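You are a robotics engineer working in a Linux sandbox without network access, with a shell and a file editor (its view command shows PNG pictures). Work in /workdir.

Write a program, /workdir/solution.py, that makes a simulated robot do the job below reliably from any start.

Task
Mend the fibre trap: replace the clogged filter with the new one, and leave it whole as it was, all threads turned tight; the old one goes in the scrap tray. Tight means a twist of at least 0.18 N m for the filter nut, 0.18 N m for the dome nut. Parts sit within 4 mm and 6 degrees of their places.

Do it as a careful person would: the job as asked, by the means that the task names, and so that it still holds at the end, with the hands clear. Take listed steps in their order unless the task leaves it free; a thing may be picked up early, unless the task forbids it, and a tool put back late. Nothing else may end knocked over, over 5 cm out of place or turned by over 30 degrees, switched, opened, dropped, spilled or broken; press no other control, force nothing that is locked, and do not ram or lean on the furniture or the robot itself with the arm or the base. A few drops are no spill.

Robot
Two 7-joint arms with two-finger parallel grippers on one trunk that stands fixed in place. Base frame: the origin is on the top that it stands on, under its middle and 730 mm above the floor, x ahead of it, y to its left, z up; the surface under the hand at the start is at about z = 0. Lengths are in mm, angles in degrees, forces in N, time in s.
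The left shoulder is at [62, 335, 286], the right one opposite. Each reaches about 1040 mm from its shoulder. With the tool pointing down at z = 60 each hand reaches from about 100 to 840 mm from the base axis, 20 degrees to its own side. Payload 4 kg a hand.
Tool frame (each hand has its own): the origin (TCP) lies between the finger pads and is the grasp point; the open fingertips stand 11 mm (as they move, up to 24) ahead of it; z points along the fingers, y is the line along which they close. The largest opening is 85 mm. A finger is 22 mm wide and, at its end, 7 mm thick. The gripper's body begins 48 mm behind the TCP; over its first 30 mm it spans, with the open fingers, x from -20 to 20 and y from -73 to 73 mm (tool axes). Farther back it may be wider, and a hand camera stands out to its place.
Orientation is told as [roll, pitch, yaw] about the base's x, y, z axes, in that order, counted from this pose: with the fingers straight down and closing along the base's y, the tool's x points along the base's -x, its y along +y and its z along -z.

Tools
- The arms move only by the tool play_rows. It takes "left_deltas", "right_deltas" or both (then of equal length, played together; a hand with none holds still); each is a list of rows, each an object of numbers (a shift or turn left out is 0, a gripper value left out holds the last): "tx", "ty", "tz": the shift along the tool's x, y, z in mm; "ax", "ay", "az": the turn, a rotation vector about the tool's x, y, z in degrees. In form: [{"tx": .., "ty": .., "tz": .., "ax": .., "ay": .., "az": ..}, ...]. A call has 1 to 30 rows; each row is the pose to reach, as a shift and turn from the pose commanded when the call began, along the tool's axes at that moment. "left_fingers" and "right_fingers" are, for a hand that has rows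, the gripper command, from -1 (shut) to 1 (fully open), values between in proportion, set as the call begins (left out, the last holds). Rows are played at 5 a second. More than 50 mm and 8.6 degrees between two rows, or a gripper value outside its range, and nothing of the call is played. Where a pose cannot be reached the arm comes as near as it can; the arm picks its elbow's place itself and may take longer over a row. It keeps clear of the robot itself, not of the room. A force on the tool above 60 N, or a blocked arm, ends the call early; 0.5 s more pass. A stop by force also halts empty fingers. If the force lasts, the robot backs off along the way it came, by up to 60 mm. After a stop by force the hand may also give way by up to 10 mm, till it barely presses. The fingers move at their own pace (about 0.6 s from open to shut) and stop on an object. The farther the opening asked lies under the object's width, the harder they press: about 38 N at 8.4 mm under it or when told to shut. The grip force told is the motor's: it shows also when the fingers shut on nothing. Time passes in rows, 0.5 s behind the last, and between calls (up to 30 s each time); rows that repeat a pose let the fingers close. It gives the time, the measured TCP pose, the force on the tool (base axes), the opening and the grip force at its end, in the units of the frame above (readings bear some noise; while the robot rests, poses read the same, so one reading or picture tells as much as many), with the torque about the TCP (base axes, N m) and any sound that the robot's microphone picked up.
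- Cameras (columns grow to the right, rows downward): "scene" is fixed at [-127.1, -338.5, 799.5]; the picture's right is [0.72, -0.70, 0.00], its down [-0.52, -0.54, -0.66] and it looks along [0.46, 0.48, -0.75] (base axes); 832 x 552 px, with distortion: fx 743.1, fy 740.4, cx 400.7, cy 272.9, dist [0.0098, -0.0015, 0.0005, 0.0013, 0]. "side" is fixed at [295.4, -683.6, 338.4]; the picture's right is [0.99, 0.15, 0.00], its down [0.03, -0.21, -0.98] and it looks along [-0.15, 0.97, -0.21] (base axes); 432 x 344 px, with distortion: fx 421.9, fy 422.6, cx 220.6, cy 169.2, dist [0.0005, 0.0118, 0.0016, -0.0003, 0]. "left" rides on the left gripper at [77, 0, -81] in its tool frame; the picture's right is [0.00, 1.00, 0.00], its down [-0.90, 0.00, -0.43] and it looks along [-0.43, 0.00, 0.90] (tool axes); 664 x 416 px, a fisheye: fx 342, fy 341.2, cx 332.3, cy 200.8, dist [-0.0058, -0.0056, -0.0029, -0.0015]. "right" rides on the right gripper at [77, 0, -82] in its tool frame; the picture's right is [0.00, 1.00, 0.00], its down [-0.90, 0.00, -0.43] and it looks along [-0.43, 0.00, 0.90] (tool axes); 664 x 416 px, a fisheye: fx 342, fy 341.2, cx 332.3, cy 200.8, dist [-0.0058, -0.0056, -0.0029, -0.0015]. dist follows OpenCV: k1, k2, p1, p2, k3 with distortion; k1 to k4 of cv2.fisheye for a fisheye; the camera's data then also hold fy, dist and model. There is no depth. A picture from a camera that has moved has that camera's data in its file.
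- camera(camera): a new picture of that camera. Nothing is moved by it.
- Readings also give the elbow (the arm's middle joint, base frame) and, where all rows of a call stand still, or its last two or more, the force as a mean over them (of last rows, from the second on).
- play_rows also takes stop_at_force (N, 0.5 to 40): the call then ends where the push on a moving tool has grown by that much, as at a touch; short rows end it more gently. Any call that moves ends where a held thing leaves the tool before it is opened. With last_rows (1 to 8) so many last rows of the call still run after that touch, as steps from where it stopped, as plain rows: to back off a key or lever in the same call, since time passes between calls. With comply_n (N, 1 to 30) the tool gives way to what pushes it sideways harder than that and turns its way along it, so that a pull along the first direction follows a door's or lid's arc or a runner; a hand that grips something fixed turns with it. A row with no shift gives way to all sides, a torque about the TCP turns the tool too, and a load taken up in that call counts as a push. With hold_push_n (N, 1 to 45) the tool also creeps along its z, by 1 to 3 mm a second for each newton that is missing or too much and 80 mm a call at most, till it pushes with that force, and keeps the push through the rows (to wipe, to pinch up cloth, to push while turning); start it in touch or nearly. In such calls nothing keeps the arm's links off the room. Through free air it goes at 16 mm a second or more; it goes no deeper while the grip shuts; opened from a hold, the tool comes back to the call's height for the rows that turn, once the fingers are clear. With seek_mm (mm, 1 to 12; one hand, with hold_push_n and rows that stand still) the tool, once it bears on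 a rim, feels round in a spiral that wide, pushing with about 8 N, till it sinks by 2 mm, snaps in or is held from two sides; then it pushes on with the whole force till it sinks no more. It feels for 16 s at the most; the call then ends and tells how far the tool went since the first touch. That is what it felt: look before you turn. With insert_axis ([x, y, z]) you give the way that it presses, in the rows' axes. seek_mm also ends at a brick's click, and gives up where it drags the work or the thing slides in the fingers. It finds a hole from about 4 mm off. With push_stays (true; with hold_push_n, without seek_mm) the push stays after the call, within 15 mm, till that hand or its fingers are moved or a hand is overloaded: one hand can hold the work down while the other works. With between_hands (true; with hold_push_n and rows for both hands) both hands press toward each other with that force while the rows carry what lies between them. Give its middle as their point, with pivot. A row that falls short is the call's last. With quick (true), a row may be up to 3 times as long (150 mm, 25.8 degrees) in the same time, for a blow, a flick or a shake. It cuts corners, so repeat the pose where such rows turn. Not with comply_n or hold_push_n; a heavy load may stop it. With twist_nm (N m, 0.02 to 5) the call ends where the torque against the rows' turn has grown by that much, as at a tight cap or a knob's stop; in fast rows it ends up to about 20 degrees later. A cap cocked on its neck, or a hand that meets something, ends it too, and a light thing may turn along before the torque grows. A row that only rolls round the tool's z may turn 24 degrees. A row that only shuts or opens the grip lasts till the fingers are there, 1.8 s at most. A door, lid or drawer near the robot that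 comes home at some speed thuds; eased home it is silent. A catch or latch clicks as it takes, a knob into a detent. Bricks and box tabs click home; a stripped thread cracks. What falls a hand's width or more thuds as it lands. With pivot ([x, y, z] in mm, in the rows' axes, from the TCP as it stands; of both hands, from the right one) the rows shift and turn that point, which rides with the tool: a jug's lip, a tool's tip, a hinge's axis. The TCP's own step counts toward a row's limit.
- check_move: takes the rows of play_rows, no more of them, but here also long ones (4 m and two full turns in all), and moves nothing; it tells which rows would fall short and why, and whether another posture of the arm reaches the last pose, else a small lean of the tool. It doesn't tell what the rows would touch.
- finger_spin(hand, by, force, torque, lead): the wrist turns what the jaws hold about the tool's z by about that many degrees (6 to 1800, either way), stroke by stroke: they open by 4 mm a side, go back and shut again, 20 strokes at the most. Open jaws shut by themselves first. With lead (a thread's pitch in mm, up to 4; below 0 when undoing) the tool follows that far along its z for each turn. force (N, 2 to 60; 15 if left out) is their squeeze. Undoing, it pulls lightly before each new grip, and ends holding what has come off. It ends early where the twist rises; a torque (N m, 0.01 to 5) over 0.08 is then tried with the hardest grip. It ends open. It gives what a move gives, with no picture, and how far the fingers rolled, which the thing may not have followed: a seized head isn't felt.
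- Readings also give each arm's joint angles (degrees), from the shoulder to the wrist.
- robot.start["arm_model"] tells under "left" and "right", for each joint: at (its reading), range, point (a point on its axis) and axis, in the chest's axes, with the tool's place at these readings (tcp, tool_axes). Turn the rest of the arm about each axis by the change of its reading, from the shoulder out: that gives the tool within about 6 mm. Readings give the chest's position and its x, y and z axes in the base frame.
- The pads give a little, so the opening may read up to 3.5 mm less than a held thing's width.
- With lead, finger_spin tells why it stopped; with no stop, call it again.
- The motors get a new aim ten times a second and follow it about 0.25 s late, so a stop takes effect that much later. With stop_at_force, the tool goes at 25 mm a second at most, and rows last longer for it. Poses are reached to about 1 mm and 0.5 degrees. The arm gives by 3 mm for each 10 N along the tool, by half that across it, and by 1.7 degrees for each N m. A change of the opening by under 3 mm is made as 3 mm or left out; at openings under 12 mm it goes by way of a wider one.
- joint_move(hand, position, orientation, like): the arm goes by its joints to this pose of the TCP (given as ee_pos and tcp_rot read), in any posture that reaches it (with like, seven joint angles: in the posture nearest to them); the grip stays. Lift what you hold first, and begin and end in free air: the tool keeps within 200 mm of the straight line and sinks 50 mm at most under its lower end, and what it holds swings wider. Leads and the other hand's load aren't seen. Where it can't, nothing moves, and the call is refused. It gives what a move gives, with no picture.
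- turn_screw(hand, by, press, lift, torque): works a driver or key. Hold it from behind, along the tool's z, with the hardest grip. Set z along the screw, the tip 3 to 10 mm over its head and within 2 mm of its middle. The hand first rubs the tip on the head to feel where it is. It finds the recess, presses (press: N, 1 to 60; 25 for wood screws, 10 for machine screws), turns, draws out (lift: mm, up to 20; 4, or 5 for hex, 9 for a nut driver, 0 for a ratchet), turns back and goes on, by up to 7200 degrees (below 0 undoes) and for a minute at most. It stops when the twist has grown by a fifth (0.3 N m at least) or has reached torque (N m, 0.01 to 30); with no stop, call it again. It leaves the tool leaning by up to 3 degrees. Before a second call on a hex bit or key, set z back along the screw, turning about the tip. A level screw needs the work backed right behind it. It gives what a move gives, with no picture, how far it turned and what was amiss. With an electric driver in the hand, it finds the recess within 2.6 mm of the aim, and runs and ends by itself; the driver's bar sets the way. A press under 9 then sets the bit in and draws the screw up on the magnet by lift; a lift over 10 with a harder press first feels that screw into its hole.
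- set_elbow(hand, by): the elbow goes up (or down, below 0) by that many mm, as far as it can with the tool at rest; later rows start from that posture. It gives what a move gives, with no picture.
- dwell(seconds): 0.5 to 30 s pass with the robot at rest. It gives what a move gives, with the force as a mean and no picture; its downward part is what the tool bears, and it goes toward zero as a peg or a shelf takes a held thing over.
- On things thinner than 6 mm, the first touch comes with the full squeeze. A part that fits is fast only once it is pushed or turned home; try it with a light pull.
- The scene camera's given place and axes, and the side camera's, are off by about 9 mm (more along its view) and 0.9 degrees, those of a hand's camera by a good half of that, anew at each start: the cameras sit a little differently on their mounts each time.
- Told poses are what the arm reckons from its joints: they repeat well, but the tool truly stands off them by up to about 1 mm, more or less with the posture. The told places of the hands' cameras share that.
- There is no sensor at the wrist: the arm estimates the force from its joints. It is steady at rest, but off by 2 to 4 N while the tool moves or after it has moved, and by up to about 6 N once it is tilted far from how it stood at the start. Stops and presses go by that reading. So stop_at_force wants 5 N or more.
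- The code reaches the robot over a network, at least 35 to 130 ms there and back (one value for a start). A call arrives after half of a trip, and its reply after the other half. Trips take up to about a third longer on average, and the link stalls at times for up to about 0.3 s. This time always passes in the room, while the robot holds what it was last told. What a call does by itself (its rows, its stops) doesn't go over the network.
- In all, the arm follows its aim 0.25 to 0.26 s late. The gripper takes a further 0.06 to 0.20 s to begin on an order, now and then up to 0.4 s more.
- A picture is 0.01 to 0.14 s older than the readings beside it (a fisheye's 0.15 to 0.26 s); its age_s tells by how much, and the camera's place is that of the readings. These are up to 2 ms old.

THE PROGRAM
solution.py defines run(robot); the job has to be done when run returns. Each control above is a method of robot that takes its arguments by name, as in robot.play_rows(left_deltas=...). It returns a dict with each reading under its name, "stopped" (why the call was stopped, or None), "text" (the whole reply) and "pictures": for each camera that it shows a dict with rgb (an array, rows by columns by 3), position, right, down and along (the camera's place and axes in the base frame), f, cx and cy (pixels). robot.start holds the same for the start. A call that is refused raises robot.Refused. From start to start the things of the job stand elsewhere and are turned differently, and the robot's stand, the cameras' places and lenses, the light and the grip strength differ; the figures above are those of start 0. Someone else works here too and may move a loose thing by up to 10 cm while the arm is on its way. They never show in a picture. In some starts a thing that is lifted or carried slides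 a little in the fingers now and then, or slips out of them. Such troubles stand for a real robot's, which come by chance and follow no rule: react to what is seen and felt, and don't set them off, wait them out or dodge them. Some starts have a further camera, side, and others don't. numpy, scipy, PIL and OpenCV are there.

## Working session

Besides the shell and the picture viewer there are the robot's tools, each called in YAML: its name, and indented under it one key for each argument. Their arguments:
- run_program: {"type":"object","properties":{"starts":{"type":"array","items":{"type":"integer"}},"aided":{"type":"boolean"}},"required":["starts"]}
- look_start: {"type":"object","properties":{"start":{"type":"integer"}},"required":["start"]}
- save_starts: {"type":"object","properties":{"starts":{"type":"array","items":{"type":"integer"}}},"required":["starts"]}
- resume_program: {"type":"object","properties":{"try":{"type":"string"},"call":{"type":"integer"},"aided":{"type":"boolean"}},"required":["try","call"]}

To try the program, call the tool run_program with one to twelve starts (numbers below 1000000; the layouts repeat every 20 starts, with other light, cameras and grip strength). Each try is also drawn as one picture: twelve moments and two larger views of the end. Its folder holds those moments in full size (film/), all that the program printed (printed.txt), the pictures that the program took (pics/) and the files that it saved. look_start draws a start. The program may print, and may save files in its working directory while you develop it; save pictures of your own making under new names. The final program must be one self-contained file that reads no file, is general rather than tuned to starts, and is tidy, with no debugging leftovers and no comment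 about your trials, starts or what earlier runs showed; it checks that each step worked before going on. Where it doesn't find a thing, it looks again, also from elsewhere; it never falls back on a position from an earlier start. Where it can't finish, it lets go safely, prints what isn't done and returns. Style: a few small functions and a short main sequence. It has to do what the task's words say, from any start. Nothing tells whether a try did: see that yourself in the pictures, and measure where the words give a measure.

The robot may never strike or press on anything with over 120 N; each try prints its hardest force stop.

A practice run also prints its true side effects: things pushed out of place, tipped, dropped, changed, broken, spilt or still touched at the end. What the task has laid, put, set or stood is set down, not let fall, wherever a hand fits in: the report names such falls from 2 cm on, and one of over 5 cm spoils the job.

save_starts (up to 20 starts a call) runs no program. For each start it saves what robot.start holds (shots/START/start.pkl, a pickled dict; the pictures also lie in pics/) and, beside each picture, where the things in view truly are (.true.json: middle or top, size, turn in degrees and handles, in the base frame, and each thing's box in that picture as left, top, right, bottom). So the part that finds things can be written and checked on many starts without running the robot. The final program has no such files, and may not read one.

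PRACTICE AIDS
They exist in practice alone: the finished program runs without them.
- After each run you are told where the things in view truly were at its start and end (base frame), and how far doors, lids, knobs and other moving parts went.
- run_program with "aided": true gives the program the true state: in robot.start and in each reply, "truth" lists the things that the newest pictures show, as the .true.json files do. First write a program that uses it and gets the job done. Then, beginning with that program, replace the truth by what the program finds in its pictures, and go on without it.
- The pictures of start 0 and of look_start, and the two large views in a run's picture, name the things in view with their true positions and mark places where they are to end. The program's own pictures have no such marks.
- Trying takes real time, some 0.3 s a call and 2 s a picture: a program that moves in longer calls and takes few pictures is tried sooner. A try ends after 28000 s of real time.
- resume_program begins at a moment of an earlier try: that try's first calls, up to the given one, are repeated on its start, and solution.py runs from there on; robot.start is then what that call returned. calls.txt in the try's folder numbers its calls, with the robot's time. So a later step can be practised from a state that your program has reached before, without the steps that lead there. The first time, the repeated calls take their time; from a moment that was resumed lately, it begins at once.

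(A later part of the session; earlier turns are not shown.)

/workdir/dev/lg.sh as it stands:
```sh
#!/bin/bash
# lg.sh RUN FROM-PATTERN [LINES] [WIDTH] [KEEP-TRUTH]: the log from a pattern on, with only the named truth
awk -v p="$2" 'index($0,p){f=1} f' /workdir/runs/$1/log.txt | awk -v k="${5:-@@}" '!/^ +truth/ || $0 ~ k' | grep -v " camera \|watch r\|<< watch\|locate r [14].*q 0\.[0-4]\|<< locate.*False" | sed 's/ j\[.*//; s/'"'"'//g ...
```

View /workdir/runs/045_start81/film.png

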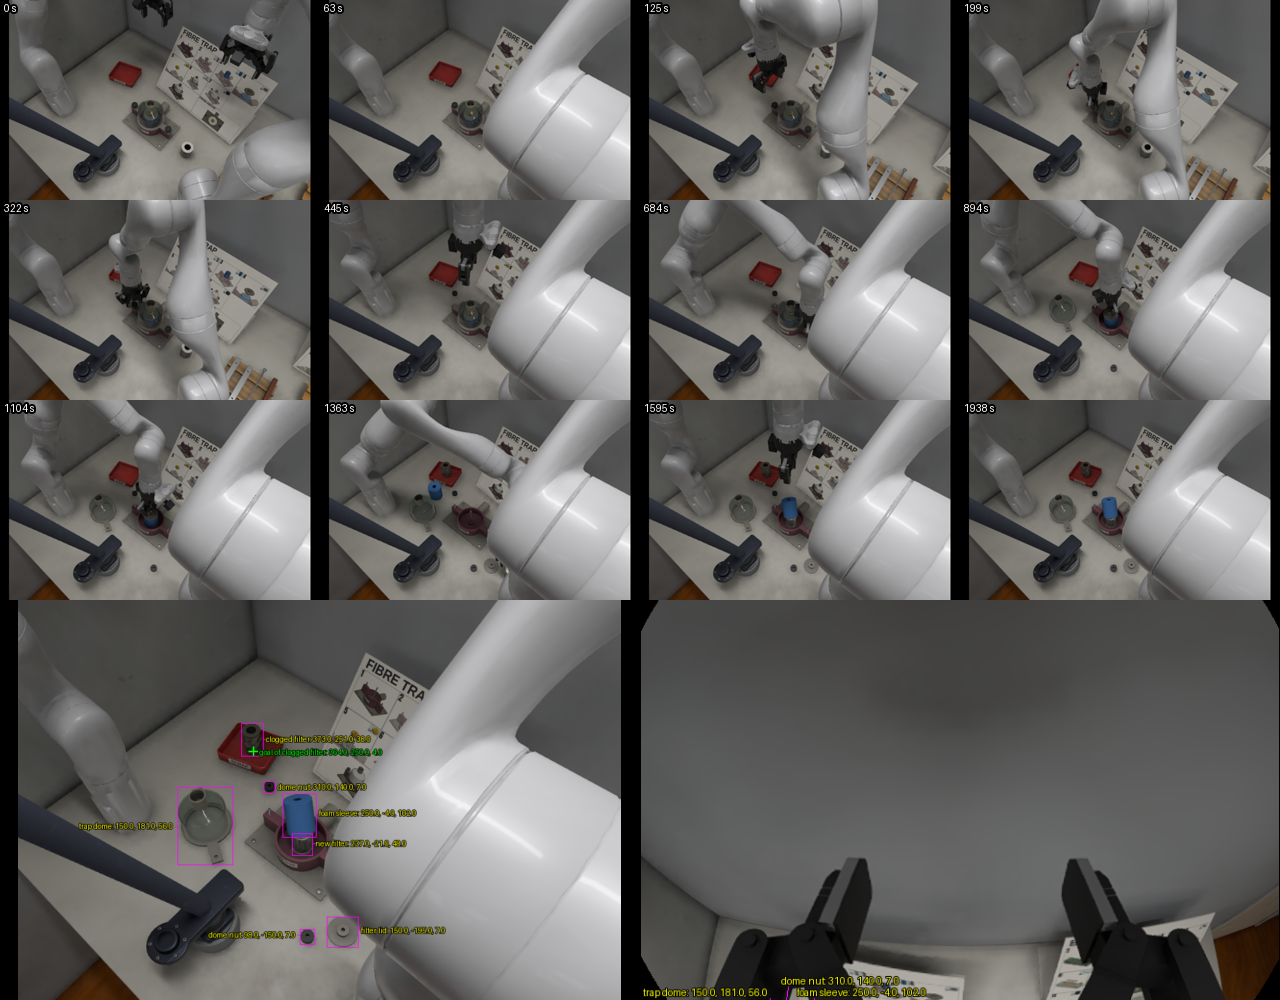

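```bash
cd /workdir && dev/lg.sh 045_start81 "== STEP refit sleeve" 100 200
```

```text
== STEP refit sleeve @685
>> refit . sleeve @685
>> approach . sleeve [left right] @685
#686 t1405.7 L 3x[-32.2,0,-88.5,0]  -> [236.5,-28.4,215.4] [-0.4,-19.8,90.2] F[-0.8,-0.4,0.7] gap 58.3/0.1
#687 t1406.5 L 1x[-7.8,-0.3,3.3,0]  -> [236.5,-21.1,214] [-0.4,-20,90.2] F[-1,-1.5,0.7] gap 58.3/0.1
#688 t1407.8 L 4x[-42.8,0,-117.5,-0]  -> [235.8,-20.4,339.9] [-0.3,0,89.9] F[-1.2,-0.4,0.3] gap 58.3/0.1
#689 t1411.1 L joint_move  -> [482.3,334.8,800] [0.3,64.9,-179.6] F[-1.2,1.3,-0.3] gap 58.3/0.2
#690 t1414.5 R joint_move  -> [236.9,-19.8,339.3] [0.1,-0.1,-118.8] F[-0.5,-1,-0.2] gap 71.2/0.0
#692 t1415.9 R 4x[0,0,125,-0]  -> [236.7,-20.4,214.3] [0,-0.2,-118.9] F[0.7,1.1,0.7] gap 71.2/0.0
#693 t1417.7 R 6x[0,0,0,46]  -> [236.5,-19.7,215.7] [-0.1,-0.1,-165.1] F[-1.1,-1.1,-0.1] gap 71.2/0.0
#694 t1419.6 R 7x[70.9,-211,-0.7,0]  -> [250.3,202.8,216.1] [0.2,-0.2,-164.9] F[0.3,-0.5,-2.3] gap 71.2/0.0
#695 t1420.4 R 1x[-0,1,1.1,-0]  -> [251.2,201.6,215] [-0.1,-0.1,-164.9] F[0.1,0.3,-2.4] gap 71.2/0.1
<< go_to_best . sleeve [[right [250.55 201.78  -0.  ] 195 0]] = [right [250.55 201.78  -0.  ] 195] cpu 0.0
see SLEEVE locate r 115 [250.12 201.68  -0.  ] yaw 0.0 q 0.92 d [-0.43 -0.1  -0.  ] 
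<< locate . sleeve [.] 115 = True cpu 0.1
<< approach = right cpu 0.4
>> straddle right sleeve @699
#700 t1424.2 R 4x[-0.9,-0.3,0,0] {gap: 71} -> [249.7,201.7,215] [0,-0.1,-164.9] F[1,0.3,-2.4] gap 71.2/0.2
#701 t1428.7 R 20x[0,0,99.1,0] {saf: 10} -> [250.2,201.6,115.5] [0,-0.1,-164.9] F[1.5,-0.8,1.6] gap 71.2/0.0
#702 t1429.9 R 3x[-0.5,-0.4,14.5,0] {saf: 10} -> [249.3,201.9,101.6] [0,-0.1,-164.9] F[0.4,-0.5,1.9] gap 71.2/0.1
see SLEEVE confirm r 8 [250.59 201.8   -0.  ] yaw 0.0 q 0.83 d [ 0.47  0.12 -0.  ] 
#705 t1431.8 R 1x[0.7,0.3,0,0.1]  -> [250.2,201,101.5] [-0.1,-0.1,-164.9] F[0.7,-0.7,1.2] gap 71.2/0.1
#706 t1432.5 R 1x[0.4,-0.4,0,0.1]  -> [251,201.8,101.8] [0,-0.1,-164.9] F[-0.3,-1.3,0.9] gap 71.2/0.0
#707 t1436.3 R 16x[0,0,45.8,0] {saf: 10} -> [250.7,202.4,55.3] [0,-0.1,-164.9] F[0.5,0,1.8] gap 71.2/0.0
#708 t1437.0 R 1x[-0.1,0.3,0,0.1]  -> [250.7,202.5,55.7] [-0.1,-0.1,-164.9] F[0.2,0,1.6] gap 71.2/0.0
#709 t1437.8 R 1x[-0.1,0.4,0,0.1]  -> [250.6,201,55.4] [-0.1,-0.1,-165.4] F[0.3,0.2,1.5] gap 71.2/0.1
#710 t1438.7 R 1x[0.1,-0.4,0,-0.2]  -> [249.9,201.9,55.8] [-0.1,-0.1,-164.9] F[0.9,-0.5,0.6] gap 71.2/0.1
#711 t1439.4 R 1x[0.4,0.2,0,0.1]  -> [251.2,202,55.6] [-0.1,-0.1,-164.9] F[0,-0.3,0] gap 71.2/0.1
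#712 t1440.2 R 1x[-0.4,0,0,0.1]  -> [251,202,55.6] [-0.1,-0.1,-164.9] F[0,-0.2,0] gap 71.2/0.0
#713 t1440.9 R 1x[-0.2,0.1,0,0.1]  -> [250.2,201.1,55.4] [-0.1,-0.1,-164.9] F[0.5,-0.4,-0.2] gap 71.2/0.0
#714 t1441.8 R 1x[0.4,-0.3,0,0.1]  -> [251,202.1,55.7] [-0.1,-0.1,-165.2] F[0.6,-0.4,0] gap 71.2/0.0
#715 t1442.5 R 1x[-0.3,0.1,0,-0.1]  -> [250.6,201.9,55.8] [-0.1,-0.1,-165.4] F[0.6,-0.4,0] gap 71.2/0.2
#716 t1443.9 R 2x[0,0,0,0] {gap: 54} -> [250.1,201.1,55.8] [-0.1,-0.1,-164.9] F[0.9,-0.3,-0.1] gap 53.2/0.7
| stopped in row 2 (right hand): the held thing left the tool; 
!! refit it slipped out of the fingers @716
>> recover . @716
#717 t1445.1 R 2x[0,0,0,0] {gap: 67.2} -> [250.2,201.1,55.8] [-0.1,-0.1,-164.9] F[0.8,-0.5,-0.2] gap 67.2/0.1
#718 t1448.0 R 11x[-0.3,-0.3,-159.2,-0]  -> [249.9,200.8,215.2] [-0.1,0,-164.9] F[0.3,2.1,-1.5] gap 67.2/0.2
>> refit . sleeve @718
>> approach . sleeve [left right] @718
#720 t1448.9 R 1x[0.9,-0.8,0.2,0.1]  -> [250.8,201.4,215] [-0.1,-0.1,-164.9] F[0.4,1.6,-1] gap 67.2/0.0
<< go_to_best . sleeve [[right [250.59 201.8   -0.  ] 195 0]] = [right [250.59 201.8   -0.  ] 195] cpu 0.0
see SLEEVE locate r 115 [249.29 201.78  -0.  ] yaw -0.0 q 0.92 d [-1.29 -0.02 -0.  ] 
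<< locate . sleeve [.] 115 = True cpu 0.1
<< approach = right cpu 0.4
>> straddle right sleeve @724
#725 t1452.9 R 4x[-1.2,-0.6,0,0] {gap: 71} -> [249.8,202.2,214.9] [-0.1,-0.1,-164.9] F[0.5,0.9,-0.8] gap 71.2/0.1
#726 t1457.5 R 20x[0,0,99,0] {saf: 10} -> [249.4,202.6,115.6] [-0.1,-0.1,-164.9] F[-0.1,-0.3,1.2] gap 70.8/0.0
#727 t1458.7 R 3x[-0.3,0.5,14.5,0] {saf: 10} -> [249.2,202.1,100.9] [-0.1,-0.1,-164.9] F[-1.4,0,0.9] gap 71.2/0.0
see SLEEVE confirm r 8 [250.07 201.85  -0.  ] yaw 0.0 q 0.85 d [ 0.78  0.07 -0.  ] 
#730 t1460.5 R 1x[0.4,0.2,0,0.1]  -> [249.4,202,101.2] [-0.1,-0.1,-164.9] F[-1.5,0.1,0.5] gap 71.2/0.0
#731 t1461.3 R 1x[0.4,0.2,0,0.1]  -> [249.9,201.2,101.2] [-0.1,-0.1,-164.9] F[-1.9,-0.2,0.9] gap 71.2/0.2
#732 t1462.0 R 1x[0.2,-0.3,0,0.1]  -> [251,201.8,101.3] [-0.1,-0.1,-164.9] F[-2.6,-0.2,0.3] gap 71.2/0.1
#733 t1462.8 R 1x[-0.5,-0.1,0,0.1]  -> [249.2,201.8,100.9] [-0.1,0,-165.4] F[-0.9,-1,-0.1] gap 71.2/0.1
#734 t1463.5 R 1x[0.5,0.1,0,-0.2]  -> [250.2,202.6,101.4] [-0.1,-0.1,-164.9] F[-1.1,-0.8,-0.7] gap 71.2/0.0
#735 t1464.3 R 1x[-0.2,0.4,0,0.1]  -> [250,201,101] [-0.1,0,-164.9] F[-1.6,0.1,-1.1] gap 71.2/0.1
#736 t1465.1 R 1x[0.2,-0.5,0,0.1]  -> [250.1,202.2,101.1] [-0.1,-0.1,-164.9] F[-1.1,-0.3,-0.9] gap 71.2/0.0
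#737 t1468.8 R 16x[0,0,45.1,0] {saf: 10} -> [250.2,202.1,56.2] [-0.1,-0.1,-164.9] F[0.7,-1.3,0.5] gap 71.2/0.0
#738 t1470.0 R 2x[0,0,0,0] {gap: 54} -> [250.2,202.2,56.4] [-0.1,0,-164.9] F[0.3,-1.3,1.1] gap 54.4/1.1
>> lift right sleeve @738
#739 t1474.5 R 20x[0,0,-20,0] {saf: 15} -> [250.8,202.4,76.1] [-0.1,0,-164.9] F[0.3,-1,-2] gap 54.4/1.1
#740 t1476.1 R 5x[0,0,-5,0] {saf: 15} -> [250.6,201.6,80.9] [-0.1,-0.1,-164.9] F[0.8,0.2,-1.7] gap 54.4/1.2
load sleeve hang [-1.77 -0.31 57.21] skew 0.00 share 0.60 gap 54.4 
#743 t1479.5 R 4x[0,0,-133.8,0]  -> [249.9,202.2,213.8] [-0.1,-0.1,-164.9] F[0.5,0.5,-0.5] gap 54.4/1.0
#744 t1482.2 R 7x[-69.7,211.3,-1.2,0]  -> [236.6,-19.4,215.9] [-0.1,-0.1,-164.9] F[-1.2,-0.5,-0.5] gap 54.4/1.2
#745 t1484.7 R 10x[0,0,0,-75.2]  -> [237.3,-19.9,216.1] [0.1,0,-90] F[0.5,-0.2,-0.6] gap 54.4/0.6
#746 t1485.5 R 1x[-0.3,-0.3,0.9,0]  -> [237.1,-20.1,214.8] [0.1,0,-90] F[1.2,-0.2,-0.4] gap 54.4/0.4
>> insert . right @746
load sleeve hang [-0.04 -0.71 57.23] skew 0.00 share 0.54 gap 54.4 
#749 t1490.1 R 14x[0,0,69.7,0] {saf: 10} -> [236.8,-19.9,145.4] [0,0,-90] F[0.2,0.3,2.8] gap 54.4/0.8
load sleeve hang [-0.48 -1.17 57.2 ] skew 0.00 share 0.57 gap 54.4 
#752 t1492.1 R 1x[0.4,0.3,0,-0.1]  -> [237.5,-19.6,145.2] [0.1,0,-90.1] F[0,-0.3,2.2] gap 54.4/0.7
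#753 t1493.8 R 20x[0,0,30,0] {saf: 7} -> [237.3,-19.4,135.6] [0.1,0,-90.1] F[-0.8,-0.1,2.2] gap 54.4/1.6
| stopped in row 7 (right hand): the held thing left the tool; 
!! insert it slipped out of the fingers @753
!! refit it slipped out of the fingers @753
>> recover . @753
#754 t1496.8 R 12x[0,0.1,-46.6,0] {saf: 15} -> [237.5,-19.6,182.1] [0.1,0,-90.1] F[0.4,-0.8,-3.1] gap 54.4/1.0
#755 t1498.7 R 2x[0,0,0,0] {gap: 43.2} -> [237.6,-19.5,181.9] [0.1,0,-90.1] F[0.5,-0.9,-2.9] gap 44.4/0.1
| stopped in row 2 (right hand): the held thing left the tool; 
!! recover it slipped out of the fingers @755
>> recover . @755
#756 t1499.5 R 1x[0,0,-0.3,0] {saf: 15} -> [237.6,-19.5,181.9] [0.1,0,-90.1] F[0.3,-0.8,-2.9] gap 44.4/0.1
#757 t1500.5 R 2x[0,0,0,0] {gap: 43.2} -> [237.6,-19.5,181.9] [0.1,0,-90.1] F[0.4,-0.9,-3] gap 44.4/0.1
#758 t1501.8 R 2x[0,0,0,0] {gap: 71} -> [237.6,-19.5,181.8] [0.1,0,-90.1] F[0.4,-1,-3] gap 71.2/0.0
#759 t1503.0 R 3x[0,0,-32.8,0]  -> [237.3,-19.6,214.8] [0.1,0.1,-90.1] F[1.6,-0.8,-1.3] gap 71.2/0.1
see SLEEVE recover r 3 [239.21 -17.03  16.  ] yaw 0.0 q 0.29 d [2.95 2.71 0.  ] 
>> search . sleeve @761
#762 t1505.5 R 4x[-0.3,-0.6,-125.2,0]  -> [236.8,-20.5,341.1] [0.1,0.2,-90.1] F[0.6,-0.3,-0.1] gap 71.2/0.0
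#763 t1506.9 R 4x[0,0,126.1,0]  -> [236.7,-20,214] [0,0,-90] F[-0.3,-2,1.2] gap 71.2/0.1
#764 t1508.2 R 4x[0.1,0,-126,0]  -> [236.7,-19.6,339.6] [0.1,0.1,-90.1] F[0,-0.2,-0.1] gap 71.2/0.1
#765 t1511.3 R joint_move  -> [481.5,-334.8,799.7] [0,64.9,-179.7] F[2.2,-0.4,0.1] gap 71.2/0.1
#766 t1514.7 L joint_move  -> [236.4,-19.6,339.8] [-0.1,-0.1,115.9] F[0.3,0.2,1.9] gap 58.3/0.1
#767 t1515.7 L 2x[0,0,-40,0]  -> [236.4,-19.5,380.5] [0,0,116] F[-0.1,-0.4,0.9] gap 58.3/0.1
#768 t1518.6 L 12x[-12.7,26.8,0.5,94]  -> [207.4,-20.4,379.5] [0,-0.1,21.9] F[-0.3,-0.8,0.7] gap 58.3/0.1
#771 t1520.9 L 1x[0,0,-0.5,0]  -> [207.6,-20.3,379.3] [0,-0.1,22.2] F[-0.4,-0.7,1] gap 58.3/0.1
#772 t1525.6 L 20x[0.4,0.6,0,-156.5]  -> [206.7,-20.3,379.8] [0.2,0,178.6] F[-1.8,0.9,1.4] gap 58.3/0.1
#773 t1526.7 L 3x[-0.1,-0.1,0,-23.5]  -> [206.7,-20.1,379.7] [0.2,0,-157.9] F[-0.1,0,0.5] gap 58.3/0.1
see SLEEVE locate r 400 [259.16  11.32   0.  ] yaw 0.0 q 0.57 d [21.86 30.82  0.  ] 
#776 t1529.0 L 1x[0,0,0,0]  -> [206.8,-20.2,379.7] [0.2,0,-158] F[-0.1,0,0.5] gap 58.3/0.1
```

```bash
cd /workdir && dev/lg.sh 045_start88 "== STEP refit lid" 90 200 | grep -v '^#.*dwell'
```

```text
== STEP refit lid @709
>> refit . lid @709
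>> approach . lid [left right] @709
#710 t1411.4 L 3x[0,0,-96.2,-0]  -> [286.2,-69.7,215.6] [-0.1,0,90.1] F[1.1,0.3,1] gap 71.5/0.1
#711 t1412.7 L 4x[-1.1,-1.3,-124.4,0]  -> [287.8,-68,340.3] [-0.2,0,90.2] F[1.6,1.8,-0.4] gap 71.5/0.0
#712 t1416.5 L joint_move  -> [481.6,335.6,800] [0.3,64.8,-179.8] F[0.8,1.4,2.2] gap 71.5/0.1
#713 t1419.5 R joint_move  -> [287.3,-68.1,339.4] [0,0,-130.2] F[0.8,0.6,0.8] gap 58.8/0.0
#715 t1421.0 R 4x[0,0,125,0]  -> [287.8,-67.6,215.2] [0,0,-130.3] F[-0.4,0.6,-0.2] gap 58.8/0.1
#716 t1422.8 R 6x[0,0,0,-40.2]  -> [288,-68.4,215.3] [0.2,0.1,-89.9] F[0.2,0.5,-0.4] gap 58.8/0.1
#717 t1424.7 R 7x[-230.6,72.9,0.2,0]  -> [360.8,-299.3,215.5] [-0.1,0.3,-90.1] F[-0.2,2.3,-0.2] gap 58.8/0.0
#718 t1425.6 R 1x[1.1,-0.1,0.5,0]  -> [360.4,-297,214] [-0.1,0,-90] F[0.7,-0.4,0.3] gap 58.8/0.0
<< go_to_best . lid [[right [ 360.72 -298.18    0.  ] 270 0]] = [right [ 360.72 -298.18    0.  ] 270] cpu 0.0
>> search . lid @722
#723 t1430.7 R 7x[229.6,-73.2,0,0]  -> [287.6,-68.6,213.9] [-0.2,0.1,-90] F[0.8,0,-0.2] gap 58.8/0.1
#724 t1432.7 R 4x[0,-0.1,-126.1,0]  -> [287.3,-68,340.5] [-0.2,0.1,-89.9] F[0.3,0.8,-0.3] gap 58.8/0.1
#725 t1434.2 R 4x[0,0,125.5,0]  -> [286.7,-68.8,214.6] [-0.2,0,-90] F[0,1,-0.1] gap 58.8/0.1
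#726 t1435.6 R 4x[0.2,0.8,-125.4,0]  -> [288,-68.6,340.1] [-0.1,0.2,-90] F[-0.2,0.4,-0.7] gap 58.8/0.1
#727 t1438.3 R joint_move  -> [482.3,-335,800.3] [0,64.8,-179.9] F[1.4,1.1,0.9] gap 58.8/0.0
#728 t1442.4 L joint_move  -> [286.9,-69.2,339.9] [0,0.2,119.1] F[1.8,0.8,2.6] gap 71.5/0.1
#729 t1443.3 L 2x[0,0,-40,-0]  -> [287.3,-67.9,379.8] [0,0.3,119.2] F[0.8,0.4,1.8] gap 71.5/0.2
#730 t1446.3 L 12x[-13.9,26.3,-0.2,93.3]  -> [257.9,-68.7,380] [0.2,0.2,25.6] F[1.2,-0.2,2.3] gap 71.5/0.1
#733 t1448.6 L 1x[0,0,0,0]  -> [258,-68.7,380] [0.2,0.2,25.8] F[1.3,-0.3,2.3] gap 71.5/0.0
#734 t1453.1 L 20x[0.3,0.2,0,-156.5]  -> [257.6,-69.6,379.7] [0.1,0.1,-177.3] F[1.7,0.1,1.2] gap 71.5/0.0
#735 t1454.3 L 3x[-0,-0,0,-23.5]  -> [257.4,-69.2,380] [0.1,0.2,-154.1] F[2.2,0.1,2.6] gap 71.5/0.0
#738 t1456.6 L 1x[0,0,0,0]  -> [257.4,-69.3,379.8] [0.1,0.2,-154.1] F[2.2,0,2.7] gap 71.5/0.1
#739 t1461.3 L 20x[-61.8,127.5,0,155.9]  -> [257.3,-211.3,380.1] [0.1,-0.2,50.1] F[1.5,1.8,2.2] gap 71.5/0.1
#740 t1462.6 L 4x[12.4,-4,0.1,31.2]  -> [252.1,-222.8,379.5] [0,-0.1,18.7] F[1.8,-0.1,2.8] gap 71.5/0.1
see LID locate r 400 [ 356.91 -295.88    0.  ] yaw -0.0 q 0.72 d [-3.81  2.3   0.  ] 
<< locate . lid [.] 400 0.60 = True cpu 0.5
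#743 t1466.0 L 5x[0,0,165,0]  -> [252.7,-222.9,214.3] [0,-0.1,18.9] F[1.2,0.2,1.2] gap 71.5/0.2
#744 t1467.6 L 5x[-82.7,134.8,-0.7,0]  -> [287.6,-68.6,216] [-0.3,0,18.9] F[0.4,-1.2,2.2] gap 71.5/0.1
#745 t1468.9 L 4x[0.1,0,-124,0]  -> [287.3,-68.1,340.2] [-0.1,-0.1,18.9] F[-0.4,0.3,1.9] gap 71.5/0.1
#746 t1474.7 L joint_move  -> [481.8,335.5,800.2] [0,64.9,179.8] F[2.2,2.7,2.7] gap 71.5/0.0
#747 t1477.7 R joint_move  -> [287.2,-68.2,340.1] [0.1,0.1,-130.4] F[0.5,0.6,0.3] gap 58.8/0.1
#749 t1479.1 R 4x[0,0,125,0]  -> [287.5,-68.5,215.1] [0.1,0,-130.5] F[-0.5,0.5,-0.7] gap 58.8/0.2
#750 t1480.8 R 6x[0,0,0,-40.2]  -> [287.7,-68.7,215.2] [-0.1,-0.2,-90] F[0.2,0.1,0.5] gap 58.8/0.1
#751 t1482.9 R 7x[-227.4,69.4,0.1,0]  -> [356.9,-296.3,214.7] [0,0,-90.1] F[-0.1,0.9,0.1] gap 58.8/0.0
#752 t1483.6 R 1x[0.4,0,-0.3,0]  -> [356.9,-295.4,214.9] [0,-0.1,-90] F[-0.1,0.9,0.3] gap 58.8/0.1
<< go_to_best . lid [[right [ 356.91 -295.88    0.  ] 270 0]] = [right [ 356.91 -295.88    0.  ] 270] cpu 0.0
>> search . lid @756
#757 t1488.7 R 7x[227.3,-69.4,0,0]  -> [287.5,-69,214.7] [-0.1,0,-90] F[-0.2,1,0] gap 58.8/0.0
#758 t1490.8 R 4x[0.4,0,-125.3,0]  -> [287.5,-67.6,340.1] [-0.1,-0.1,-90] F[0.4,1.9,-0.4] gap 58.8/0.0
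#759 t1492.2 R 4x[0,0,125.1,0]  -> [287.6,-67.3,215.3] [-0.1,-0.1,-90] F[0.1,0.9,0.7] gap 58.8/0.0
#760 t1493.6 R 4x[-1.3,-0.1,-124.7,0]  -> [287.4,-69.5,340.6] [0,0.1,-90] F[0.2,0.2,-1] gap 58.8/0.1
#761 t1496.4 R joint_move  -> [482.2,-334.9,800.3] [-0.4,64.9,179.6] F[1,0.2,1.7] gap 58.8/0.0
#762 t1500.5 L joint_move  -> [286.9,-68.4,339.9] [0,-0.1,119] F[0.9,-0.2,2.6] gap 71.5/0.1
#763 t1501.5 L 2x[0,0,-40,-0]  -> [287.5,-68.5,380.2] [0,0.1,119.1] F[0,0.6,0.1] gap 71.5/0.1
#764 t1504.4 L 12x[-14.5,26.2,0.2,93.3]  -> [257.1,-69.1,379.7] [-0.2,0,25.7] F[1.2,0,2.5] gap 71.5/0.1
#767 t1506.7 L 1x[0,0,-0.3,0]  -> [257.4,-68.8,379.5] [-0.2,0,25.9] F[0.9,0,2.7] gap 71.5/0.0
#768 t1511.3 L 20x[-0.5,0.2,0,-156.5]  -> [258.3,-68.5,380] [0.2,0,-177.4] F[0.3,-0.5,1.8] gap 71.5/0.0
#769 t1512.4 L 3x[0.1,-0.1,0,-23.5]  -> [258.2,-68.2,379.7] [0.2,0.1,-154] F[0.5,1.2,1.2] gap 71.5/0.1
#772 t1514.8 L 1x[0,0,0,0]  -> [258,-67.8,380.2] [0.2,0.1,-154.2] F[0.4,1,1.6] gap 71.5/0.1
#773 t1519.3 L 20x[-61.8,127.5,0,155.9]  -> [258.5,-209.4,380] [0.2,-0.1,50] F[0.1,0.7,1.8] gap 71.5/0.0
#774 t1520.6 L 4x[14.7,-4.3,0,31.2]  -> [252.4,-223.9,379.7] [0.1,0,18.8] F[0.5,1.2,1.6] gap 71.5/0.1
see LID locate r 400 [ 357.07 -296.27    0.  ] yaw -0.0 q 0.74 d [ 0.16 -0.4   0.  ] 
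<< locate . lid [.] 400 0.60 = True cpu 0.5
#777 t1523.9 L 5x[0,0,165,0]  -> [251.8,-223.8,215] [0.1,0,19] F[1.6,0.4,1.8] gap 71.5/0.0
#778 t1525.4 L 5x[-83.9,135.4,0,0]  -> [287,-68.6,214.8] [-0.1,0.1,18.9] F[1,1.3,1.8] gap 71.5/0.0
#779 t1526.7 L 4x[-0.5,-0.2,-125.2,0]  -> [287.8,-68.1,340.8] [0,0,19] F[1.7,-0.1,1.6] gap 71.5/0.0
#780 t1532.5 L joint_move  -> [482,335.9,800.4] [0.1,65.1,-179.9] F[2.3,1.1,2.4] gap 71.5/0.0
#781 t1535.4 R joint_move  -> [287.4,-68.7,339.3] [0.1,-0.1,-130.3] F[0.8,0.7,-1.5] gap 58.8/0.0
#783 t1536.7 R 4x[0,0,125,0]  -> [287.2,-67.9,214.6] [0.1,-0.1,-130.4] F[-0.3,0.3,0.7] gap 58.8/0.1
#784 t1538.7 R 6x[0,0,0,-40.2]  -> [287.8,-68.2,214.4] [-0.1,-0.3,-90] F[0,1.1,0.8] gap 58.8/0.1
#785 t1540.8 R 7x[-228.4,69.9,-0.4,0]  -> [357.3,-297.2,215.1] [0,0,-90] F[-0.2,1.6,0.1] gap 58.8/0.0
#786 t1541.5 R 1x[0.9,-0.2,0.1,0]  -> [357.2,-295.9,215.2] [0,0,-90] F[-0.7,0.4,0.1] gap 58.8/0.1
<< go_to_best . lid [[right [ 357.07 -296.27    0.  ] 270 0]] = [right [ 357.07 -296.27    0.  ] 270] cpu 0.0
>> search . lid @790
#791 t1546.6 R 7x[227.7,-69.6,0,0]  -> [288.1,-68.9,215] [-0.1,0,-90.1] F[1.1,0.4,-0.5] gap 58.8/0.0
#792 t1548.7 R 4x[0.3,-0.6,-125,0]  -> [286.6,-68.2,340] [-0.1,0,-90] F[0.6,-0.4,-0.2] gap 58.8/0.0
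#793 t1550.0 R 4x[0,0,125,0]  -> [287,-67.8,215.2] [-0.2,-0.1,-90] F[-0.2,-0.3,0] gap 58.8/0.0
#794 t1551.3 R 4x[-0.8,0.5,-124.8,0]  -> [287.5,-69.3,340.2] [0,0.1,-90] F[0.7,0.9,-0.2] gap 58.8/0.1
#795 t1554.0 R joint_move  -> [482.1,-335.1,800.1] [0.2,64.8,180] F[0.6,0.2,1] gap 58.8/0.0
#796 t1558.2 L joint_move  -> [287.2,-68.2,339.8] [0,-0.2,119.2] F[1.4,-0.1,2] gap 71.5/0.1
#797 t1559.1 L 2x[0,0,-40,-0]  -> [287.6,-68.3,379.7] [0,0,119.2] F[0.2,-0.6,1.7] gap 71.5/0.1
#798 t1562.0 L 12x[-14.4,26.4,-0.3,93.3]  -> [257.6,-68.6,380.1] [-0.2,-0.1,25.6] F[1.8,1,2.5] gap 71.5/0.0
#801 t1564.4 L 1x[0,0,0.1,0]  -> [257.6,-68.7,380.1] [-0.1,-0.1,25.8] F[1.8,0.9,2.4] gap 71.5/0.1
#802 t1569.0 L 20x[0.1,0,0,-156.5]  -> [257.7,-69.1,380.1] [0.2,0.1,-177.5] F[-0.2,0.5,2.9] gap 71.5/0.2
#803 t1570.1 L 3x[-0,-0,0,-23.5]  -> [257.1,-69,380.5] [0.1,0,-154] F[1.3,-0.1,2.1] gap 71.5/0.1
#806 t1572.4 L 1x[0,0,0,0]  -> [257.2,-68.9,380.4] [0,0,-154.2] F[1.3,-0.2,2.2] gap 71.5/0.1
#807 t1577.0 L 20x[-61.8,127.5,0,155.9]  -> [257.7,-210.5,380.1] [-0.1,-0.1,49.9] F[0.3,0.1,2] gap 71.5/0.1
#808 t1578.3 L 4x[13.3,-4.2,0.1,31.2]  -> [252.2,-223.3,380.8] [-0.1,0,18.6] F[2,0.5,1.8] gap 71.5/0.0
see LID locate r 400 [ 357.   -295.64    0.  ] yaw 0.0 q 0.74 d [-0.07  0.63  0.  ] 
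<< locate . lid [.] 400 0.60 = True cpu 0.5
#811 t1581.5 L 5x[0,0,165,0]  -> [252.3,-223.6,214.6] [-0.1,0,18.8] F[1.3,0.8,2.2] gap 71.5/0.0
#812 t1583.1 L 5x[-83.3,135.4,-0.4,0]  -> [286.9,-67.9,215.5] [-0.3,0.1,18.7] F[0.3,-1,2.5] gap 71.5/0.2
#813 t1584.4 L 4x[-0.4,-0.9,-124.5,0]  -> [287.9,-68.7,340.2] [-0.2,0,18.8] F[1.1,0.7,0.6] gap 71.5/0.0
#814 t1590.2 L joint_move  -> [481.9,334.9,800.2] [0.3,65,-179.9] F[1.4,-0.1,1.6] gap 71.5/0.1
#815 t1593.0 R joint_move  -> [287.2,-68.4,339.7] [0.1,0.2,-130.2] F[1.2,0.3,-0.6] gap 58.8/0.0
#817 t1594.4 R 4x[0,0,125,0]  -> [287.6,-68.4,214.8] [0.1,-0.1,-130.3] F[0.5,0.5,0.1] gap 58.8/0.0
#818 t1596.1 R 6x[0,0,0,-40.2]  -> [287.7,-68.4,214.8] [0.3,0,-90.1] F[0.4,0.2,0.1] gap 58.8/0.1
```

```bash
cd /workdir && grep -n 'see LID\|^!!\|load lid' runs/045_start88/log.txt | cut -c1-150 | head -70; ls runs/045_start88/pics | wc -l; ls runs/045_start88/pics | tail -30; cat dev/mont.py
```

```text
517:   see LID confirm r 8 [288.77 -69.4   85.  ] yaw -0.0 q 0.52 d [ 0.22 -1.23  0.  ] 
545:   load lid hang [ 0.11  0.81 29.6 ] skew 0.00 share 0.58 gap 24.0 
561:   load lid hang [ 0.32  1.06 29.6 ] skew 0.00 share 0.65 gap 24.0 
570:   see LID confirm r 8 [ 360.72 -298.18    0.  ] yaw 0.0 q 0.70 d [0.36 0.7  0.  ] 
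618:   see LID watch r 8 [ 360.72 -306.18    0.  ] yaw 0.0 q 0.00 d [ 0. -8.  0.] 
619:   see LID locate r 115 [ 255.99 -248.77    0.  ] yaw -0.0 q 0.03 d [-104.74   49.41   -0.  ] 
620:   see LID locate r 115 [ 303.51 -200.53    0.  ] yaw -0.0 q 0.02 d [-57.22  97.65   0.  ] 
729:   see LID watch r 8 [ 353.72 -297.18    0.  ] yaw 0.0 q 0.00 d [-7.  1.  0.] 
730:   see LID locate r 115 [ 364.44 -401.68    0.  ] yaw 0.0 q 0.28 d [   3.72 -103.5     0.  ] 
731:   see LID locate r 115 [ 319.44 -399.01    0.  ] yaw -0.0 q 0.26 d [ -41.28 -100.82   -0.  ] 
803:   see LID watch r 8 [ 360.72 -306.18    0.  ] yaw 0.0 q 0.00 d [ 0. -8.  0.] 
804:   see LID locate r 115 [ 256.63 -249.62    0.  ] yaw -0.0 q 0.04 d [-104.09   48.56    0.  ] 
805:   see LID locate r 115 [ 308.24 -200.79    0.  ] yaw 0.0 q 0.02 d [-52.48  97.39   0.  ] 
866:   see LID watch r 8 [ 360.48 -297.16    0.  ] yaw 0.0 q 0.49 d [-0.24  1.02 -0.  ] 
869:   see LID locate r 115 [ 360.44 -297.16    0.  ] yaw 0.0 q 0.48 d [-0.29  1.02 -0.  ] 
870:   see LID locate r 115 [ 357.88 -403.4     0.  ] yaw 0.0 q 0.23 d [  -2.84 -105.22   -0.  ] 
892:   see LID locate r 400 [ 356.91 -295.88    0.  ] yaw -0.0 q 0.72 d [-3.81  2.3   0.  ] 
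910:   see LID watch r 8 [ 360.55 -297.08    0.  ] yaw -0.0 q 0.48 d [ 3.64 -1.2   0.  ] 
913:   see LID locate r 115 [ 360.65 -297.01    0.  ] yaw 0.0 q 0.47 d [ 3.74 -1.13 -0.  ] 
914:   see LID locate r 115 [ 358.47 -403.88    0.  ] yaw -0.0 q 0.21 d [   1.56 -108.01   -0.  ] 
936:   see LID locate r 400 [ 357.07 -296.27    0.  ] yaw -0.0 q 0.74 d [ 0.16 -0.4   0.  ] 
954:   see LID watch r 8 [ 360.57 -297.35    0.  ] yaw -0.0 q 0.47 d [ 3.5  -1.08  0.  ] 
957:   see LID locate r 115 [ 360.6  -297.37    0.  ] yaw -0.0 q 0.46 d [ 3.53 -1.1   0.  ] 
958:   see LID locate r 115 [ 372.8  -400.42    0.  ] yaw 0.0 q 0.21 d [  15.73 -104.15    0.  ] 
980:   see LID locate r 400 [ 357.   -295.64    0.  ] yaw 0.0 q 0.74 d [-0.07  0.63  0.  ] 
998:   see LID watch r 8 [ 360.6  -297.12    0.  ] yaw 0.0 q 0.47 d [ 3.6  -1.47  0.  ] 
1001:   see LID locate r 115 [ 360.56 -297.12    0.  ] yaw 0.0 q 0.47 d [ 3.56 -1.47  0.  ] 
1002:   see LID locate r 115 [ 373.41 -407.59    0.  ] yaw -0.0 q 0.17 d [  16.41 -111.95   -0.  ] 
1024:   see LID locate r 400 [ 357.26 -295.64    0.  ] yaw -0.0 q 0.73 d [0.26 0.01 0.  ] 
1026:!! approach the lid does not stay where it is @844
1027:!! refit the lid does not stay where it is @844
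1049:   see LID watch r 8 [ 360.36 -297.15    0.  ] yaw 0.0 q 0.50 d [ 3.1  -1.51  0.  ] 
1052:   see LID locate r 115 [ 360.38 -297.18    0.  ] yaw 0.0 q 0.49 d [ 3.12 -1.54  0.  ] 
1053:   see LID locate r 115 [ 357.2  -404.29    0.  ] yaw -0.0 q 0.22 d [  -0.06 -108.65   -0.  ] 
1075:   see LID locate r 400 [ 357.23 -295.81    0.  ] yaw -0.0 q 0.74 d [-0.03 -0.17  0.  ] 
1093:   see LID watch r 8 [ 360.6  -297.41    0.  ] yaw 0.0 q 0.51 d [ 3.37 -1.6   0.  ] 
1096:   see LID locate r 115 [ 360.56 -297.38    0.  ] yaw 0.0 q 0.51 d [ 3.33 -1.57  0.  ] 
1097:   see LID locate r 115 [ 380.3  -403.07    0.  ] yaw -0.0 q 0.19 d [  23.07 -107.27   -0.  ] 
1105:   see LID confirm r 8 [ 355.11 -302.42    0.  ] yaw 0.0 q 0.03 d [-5.45 -5.04  0.  ] 
1106:!! straddle the lid is not where it should be @899
1107:!! refit the lid is not where it should be @899
1121:   see LID watch r 8 [ 358.7  -295.98    0.  ] yaw 0.0 q 0.00 d [-1.86  1.4   0.  ] 
1122:   see LID locate r 115 [ 270.59 -311.75    0.  ] yaw 0.0 q 0.20 d [-89.97 -14.37  -0.  ] 
1123:   see LID locate r 115 [ 364.03 -408.25    0.  ] yaw 0.0 q 0.23 d [   3.47 -110.87    0.  ] 
1127:   see LID locate r 115 [ 270.76 -311.68    0.  ] yaw 0.0 q 0.20 d [-89.79 -14.3   -0.  ] 
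1128:   see LID locate r 115 [ 363.39 -408.33    0.  ] yaw 0.0 q 0.24 d [   2.84 -110.95    0.  ] 
1150:   see LID locate r 400 [ 268.87 -318.73    0.  ] yaw -0.0 q 0.71 d [-91.68 -21.35   0.  ] 
1152:!! approach the lid is out of reach @927
1153:!! refit the lid is out of reach @927
1159:!! approach the lid is out of reach @929
1160:!! refit the lid is out of reach @929
1166:!! approach the lid is out of reach @931
1167:!! refit the lid is out of reach @931
1173:!! approach the lid is out of reach @933
1174:!! refit the lid is out of reach @933
1180:!! approach the lid is out of reach @935
1181:!! refit the lid is out of reach @935
1187:!! approach the lid is out of reach @937
1188:!! refit the lid is out of reach @937
212
900_left.json
900_left.png
905_left.json
905_left.png
920_right.json
920_right.png
922_right.json
922_right.png
932_left.json
932_left.png
937_left.json
937_left.png
942_left.json
942_left.png
954_right.json
954_right.png
956_right.json
956_right.png
961_right.json
961_right.png
967_right.json
967_right.png
970_right.json
970_right.png
980_left.json
980_left.png
985_left.json
985_left.png
990_left.json
990_left.png
import sys
from PIL import Image, ImageDraw
def mont(files,out,cols=2,scale=1.0,rot=0,crop=None):
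    ims=[]
    for f in files:
        im=Image.open(f).convert('RGB')
        if crop: im=im.crop(crop)
        if rot: im=im.rotate(rot,expand=True)
        im=im.resize((int(im.width*scale),int(im.height*scale)),Image.LANCZOS)
        ImageDraw.Draw(im).text((4,4),'/'.join(f.split('/')[-3:]).replace('/pics',''),fill=(255,255,0))
        ims.append(im)
    W=max(i.width for i in ims);H=max(i.height for i in ims)
    o=Image.new('RGB',(W*cols,H*((len(ims)+cols-1)//cols)))
    for i,im in enumerate(ims): o.paste(im,((i%cols)*W,(i//cols)*H))
    o.save(out)
if __name__=='__main__':
    import argparse
    a=argparse.ArgumentParser(); a.add_argument('files',nargs='+'); a.add_argument('-o',default='dev/m.png'); a.add_argument('-c',type=int,default=2); a.add_argument('-s',type=float,default=1); a.add_argument('-r',type=int,default=0); a.add_argument('-k',type=int,nargs=4)
    x=a.parse_args(); mont(x.files,x.o,x.c,x.s,x.r,x.k)
```

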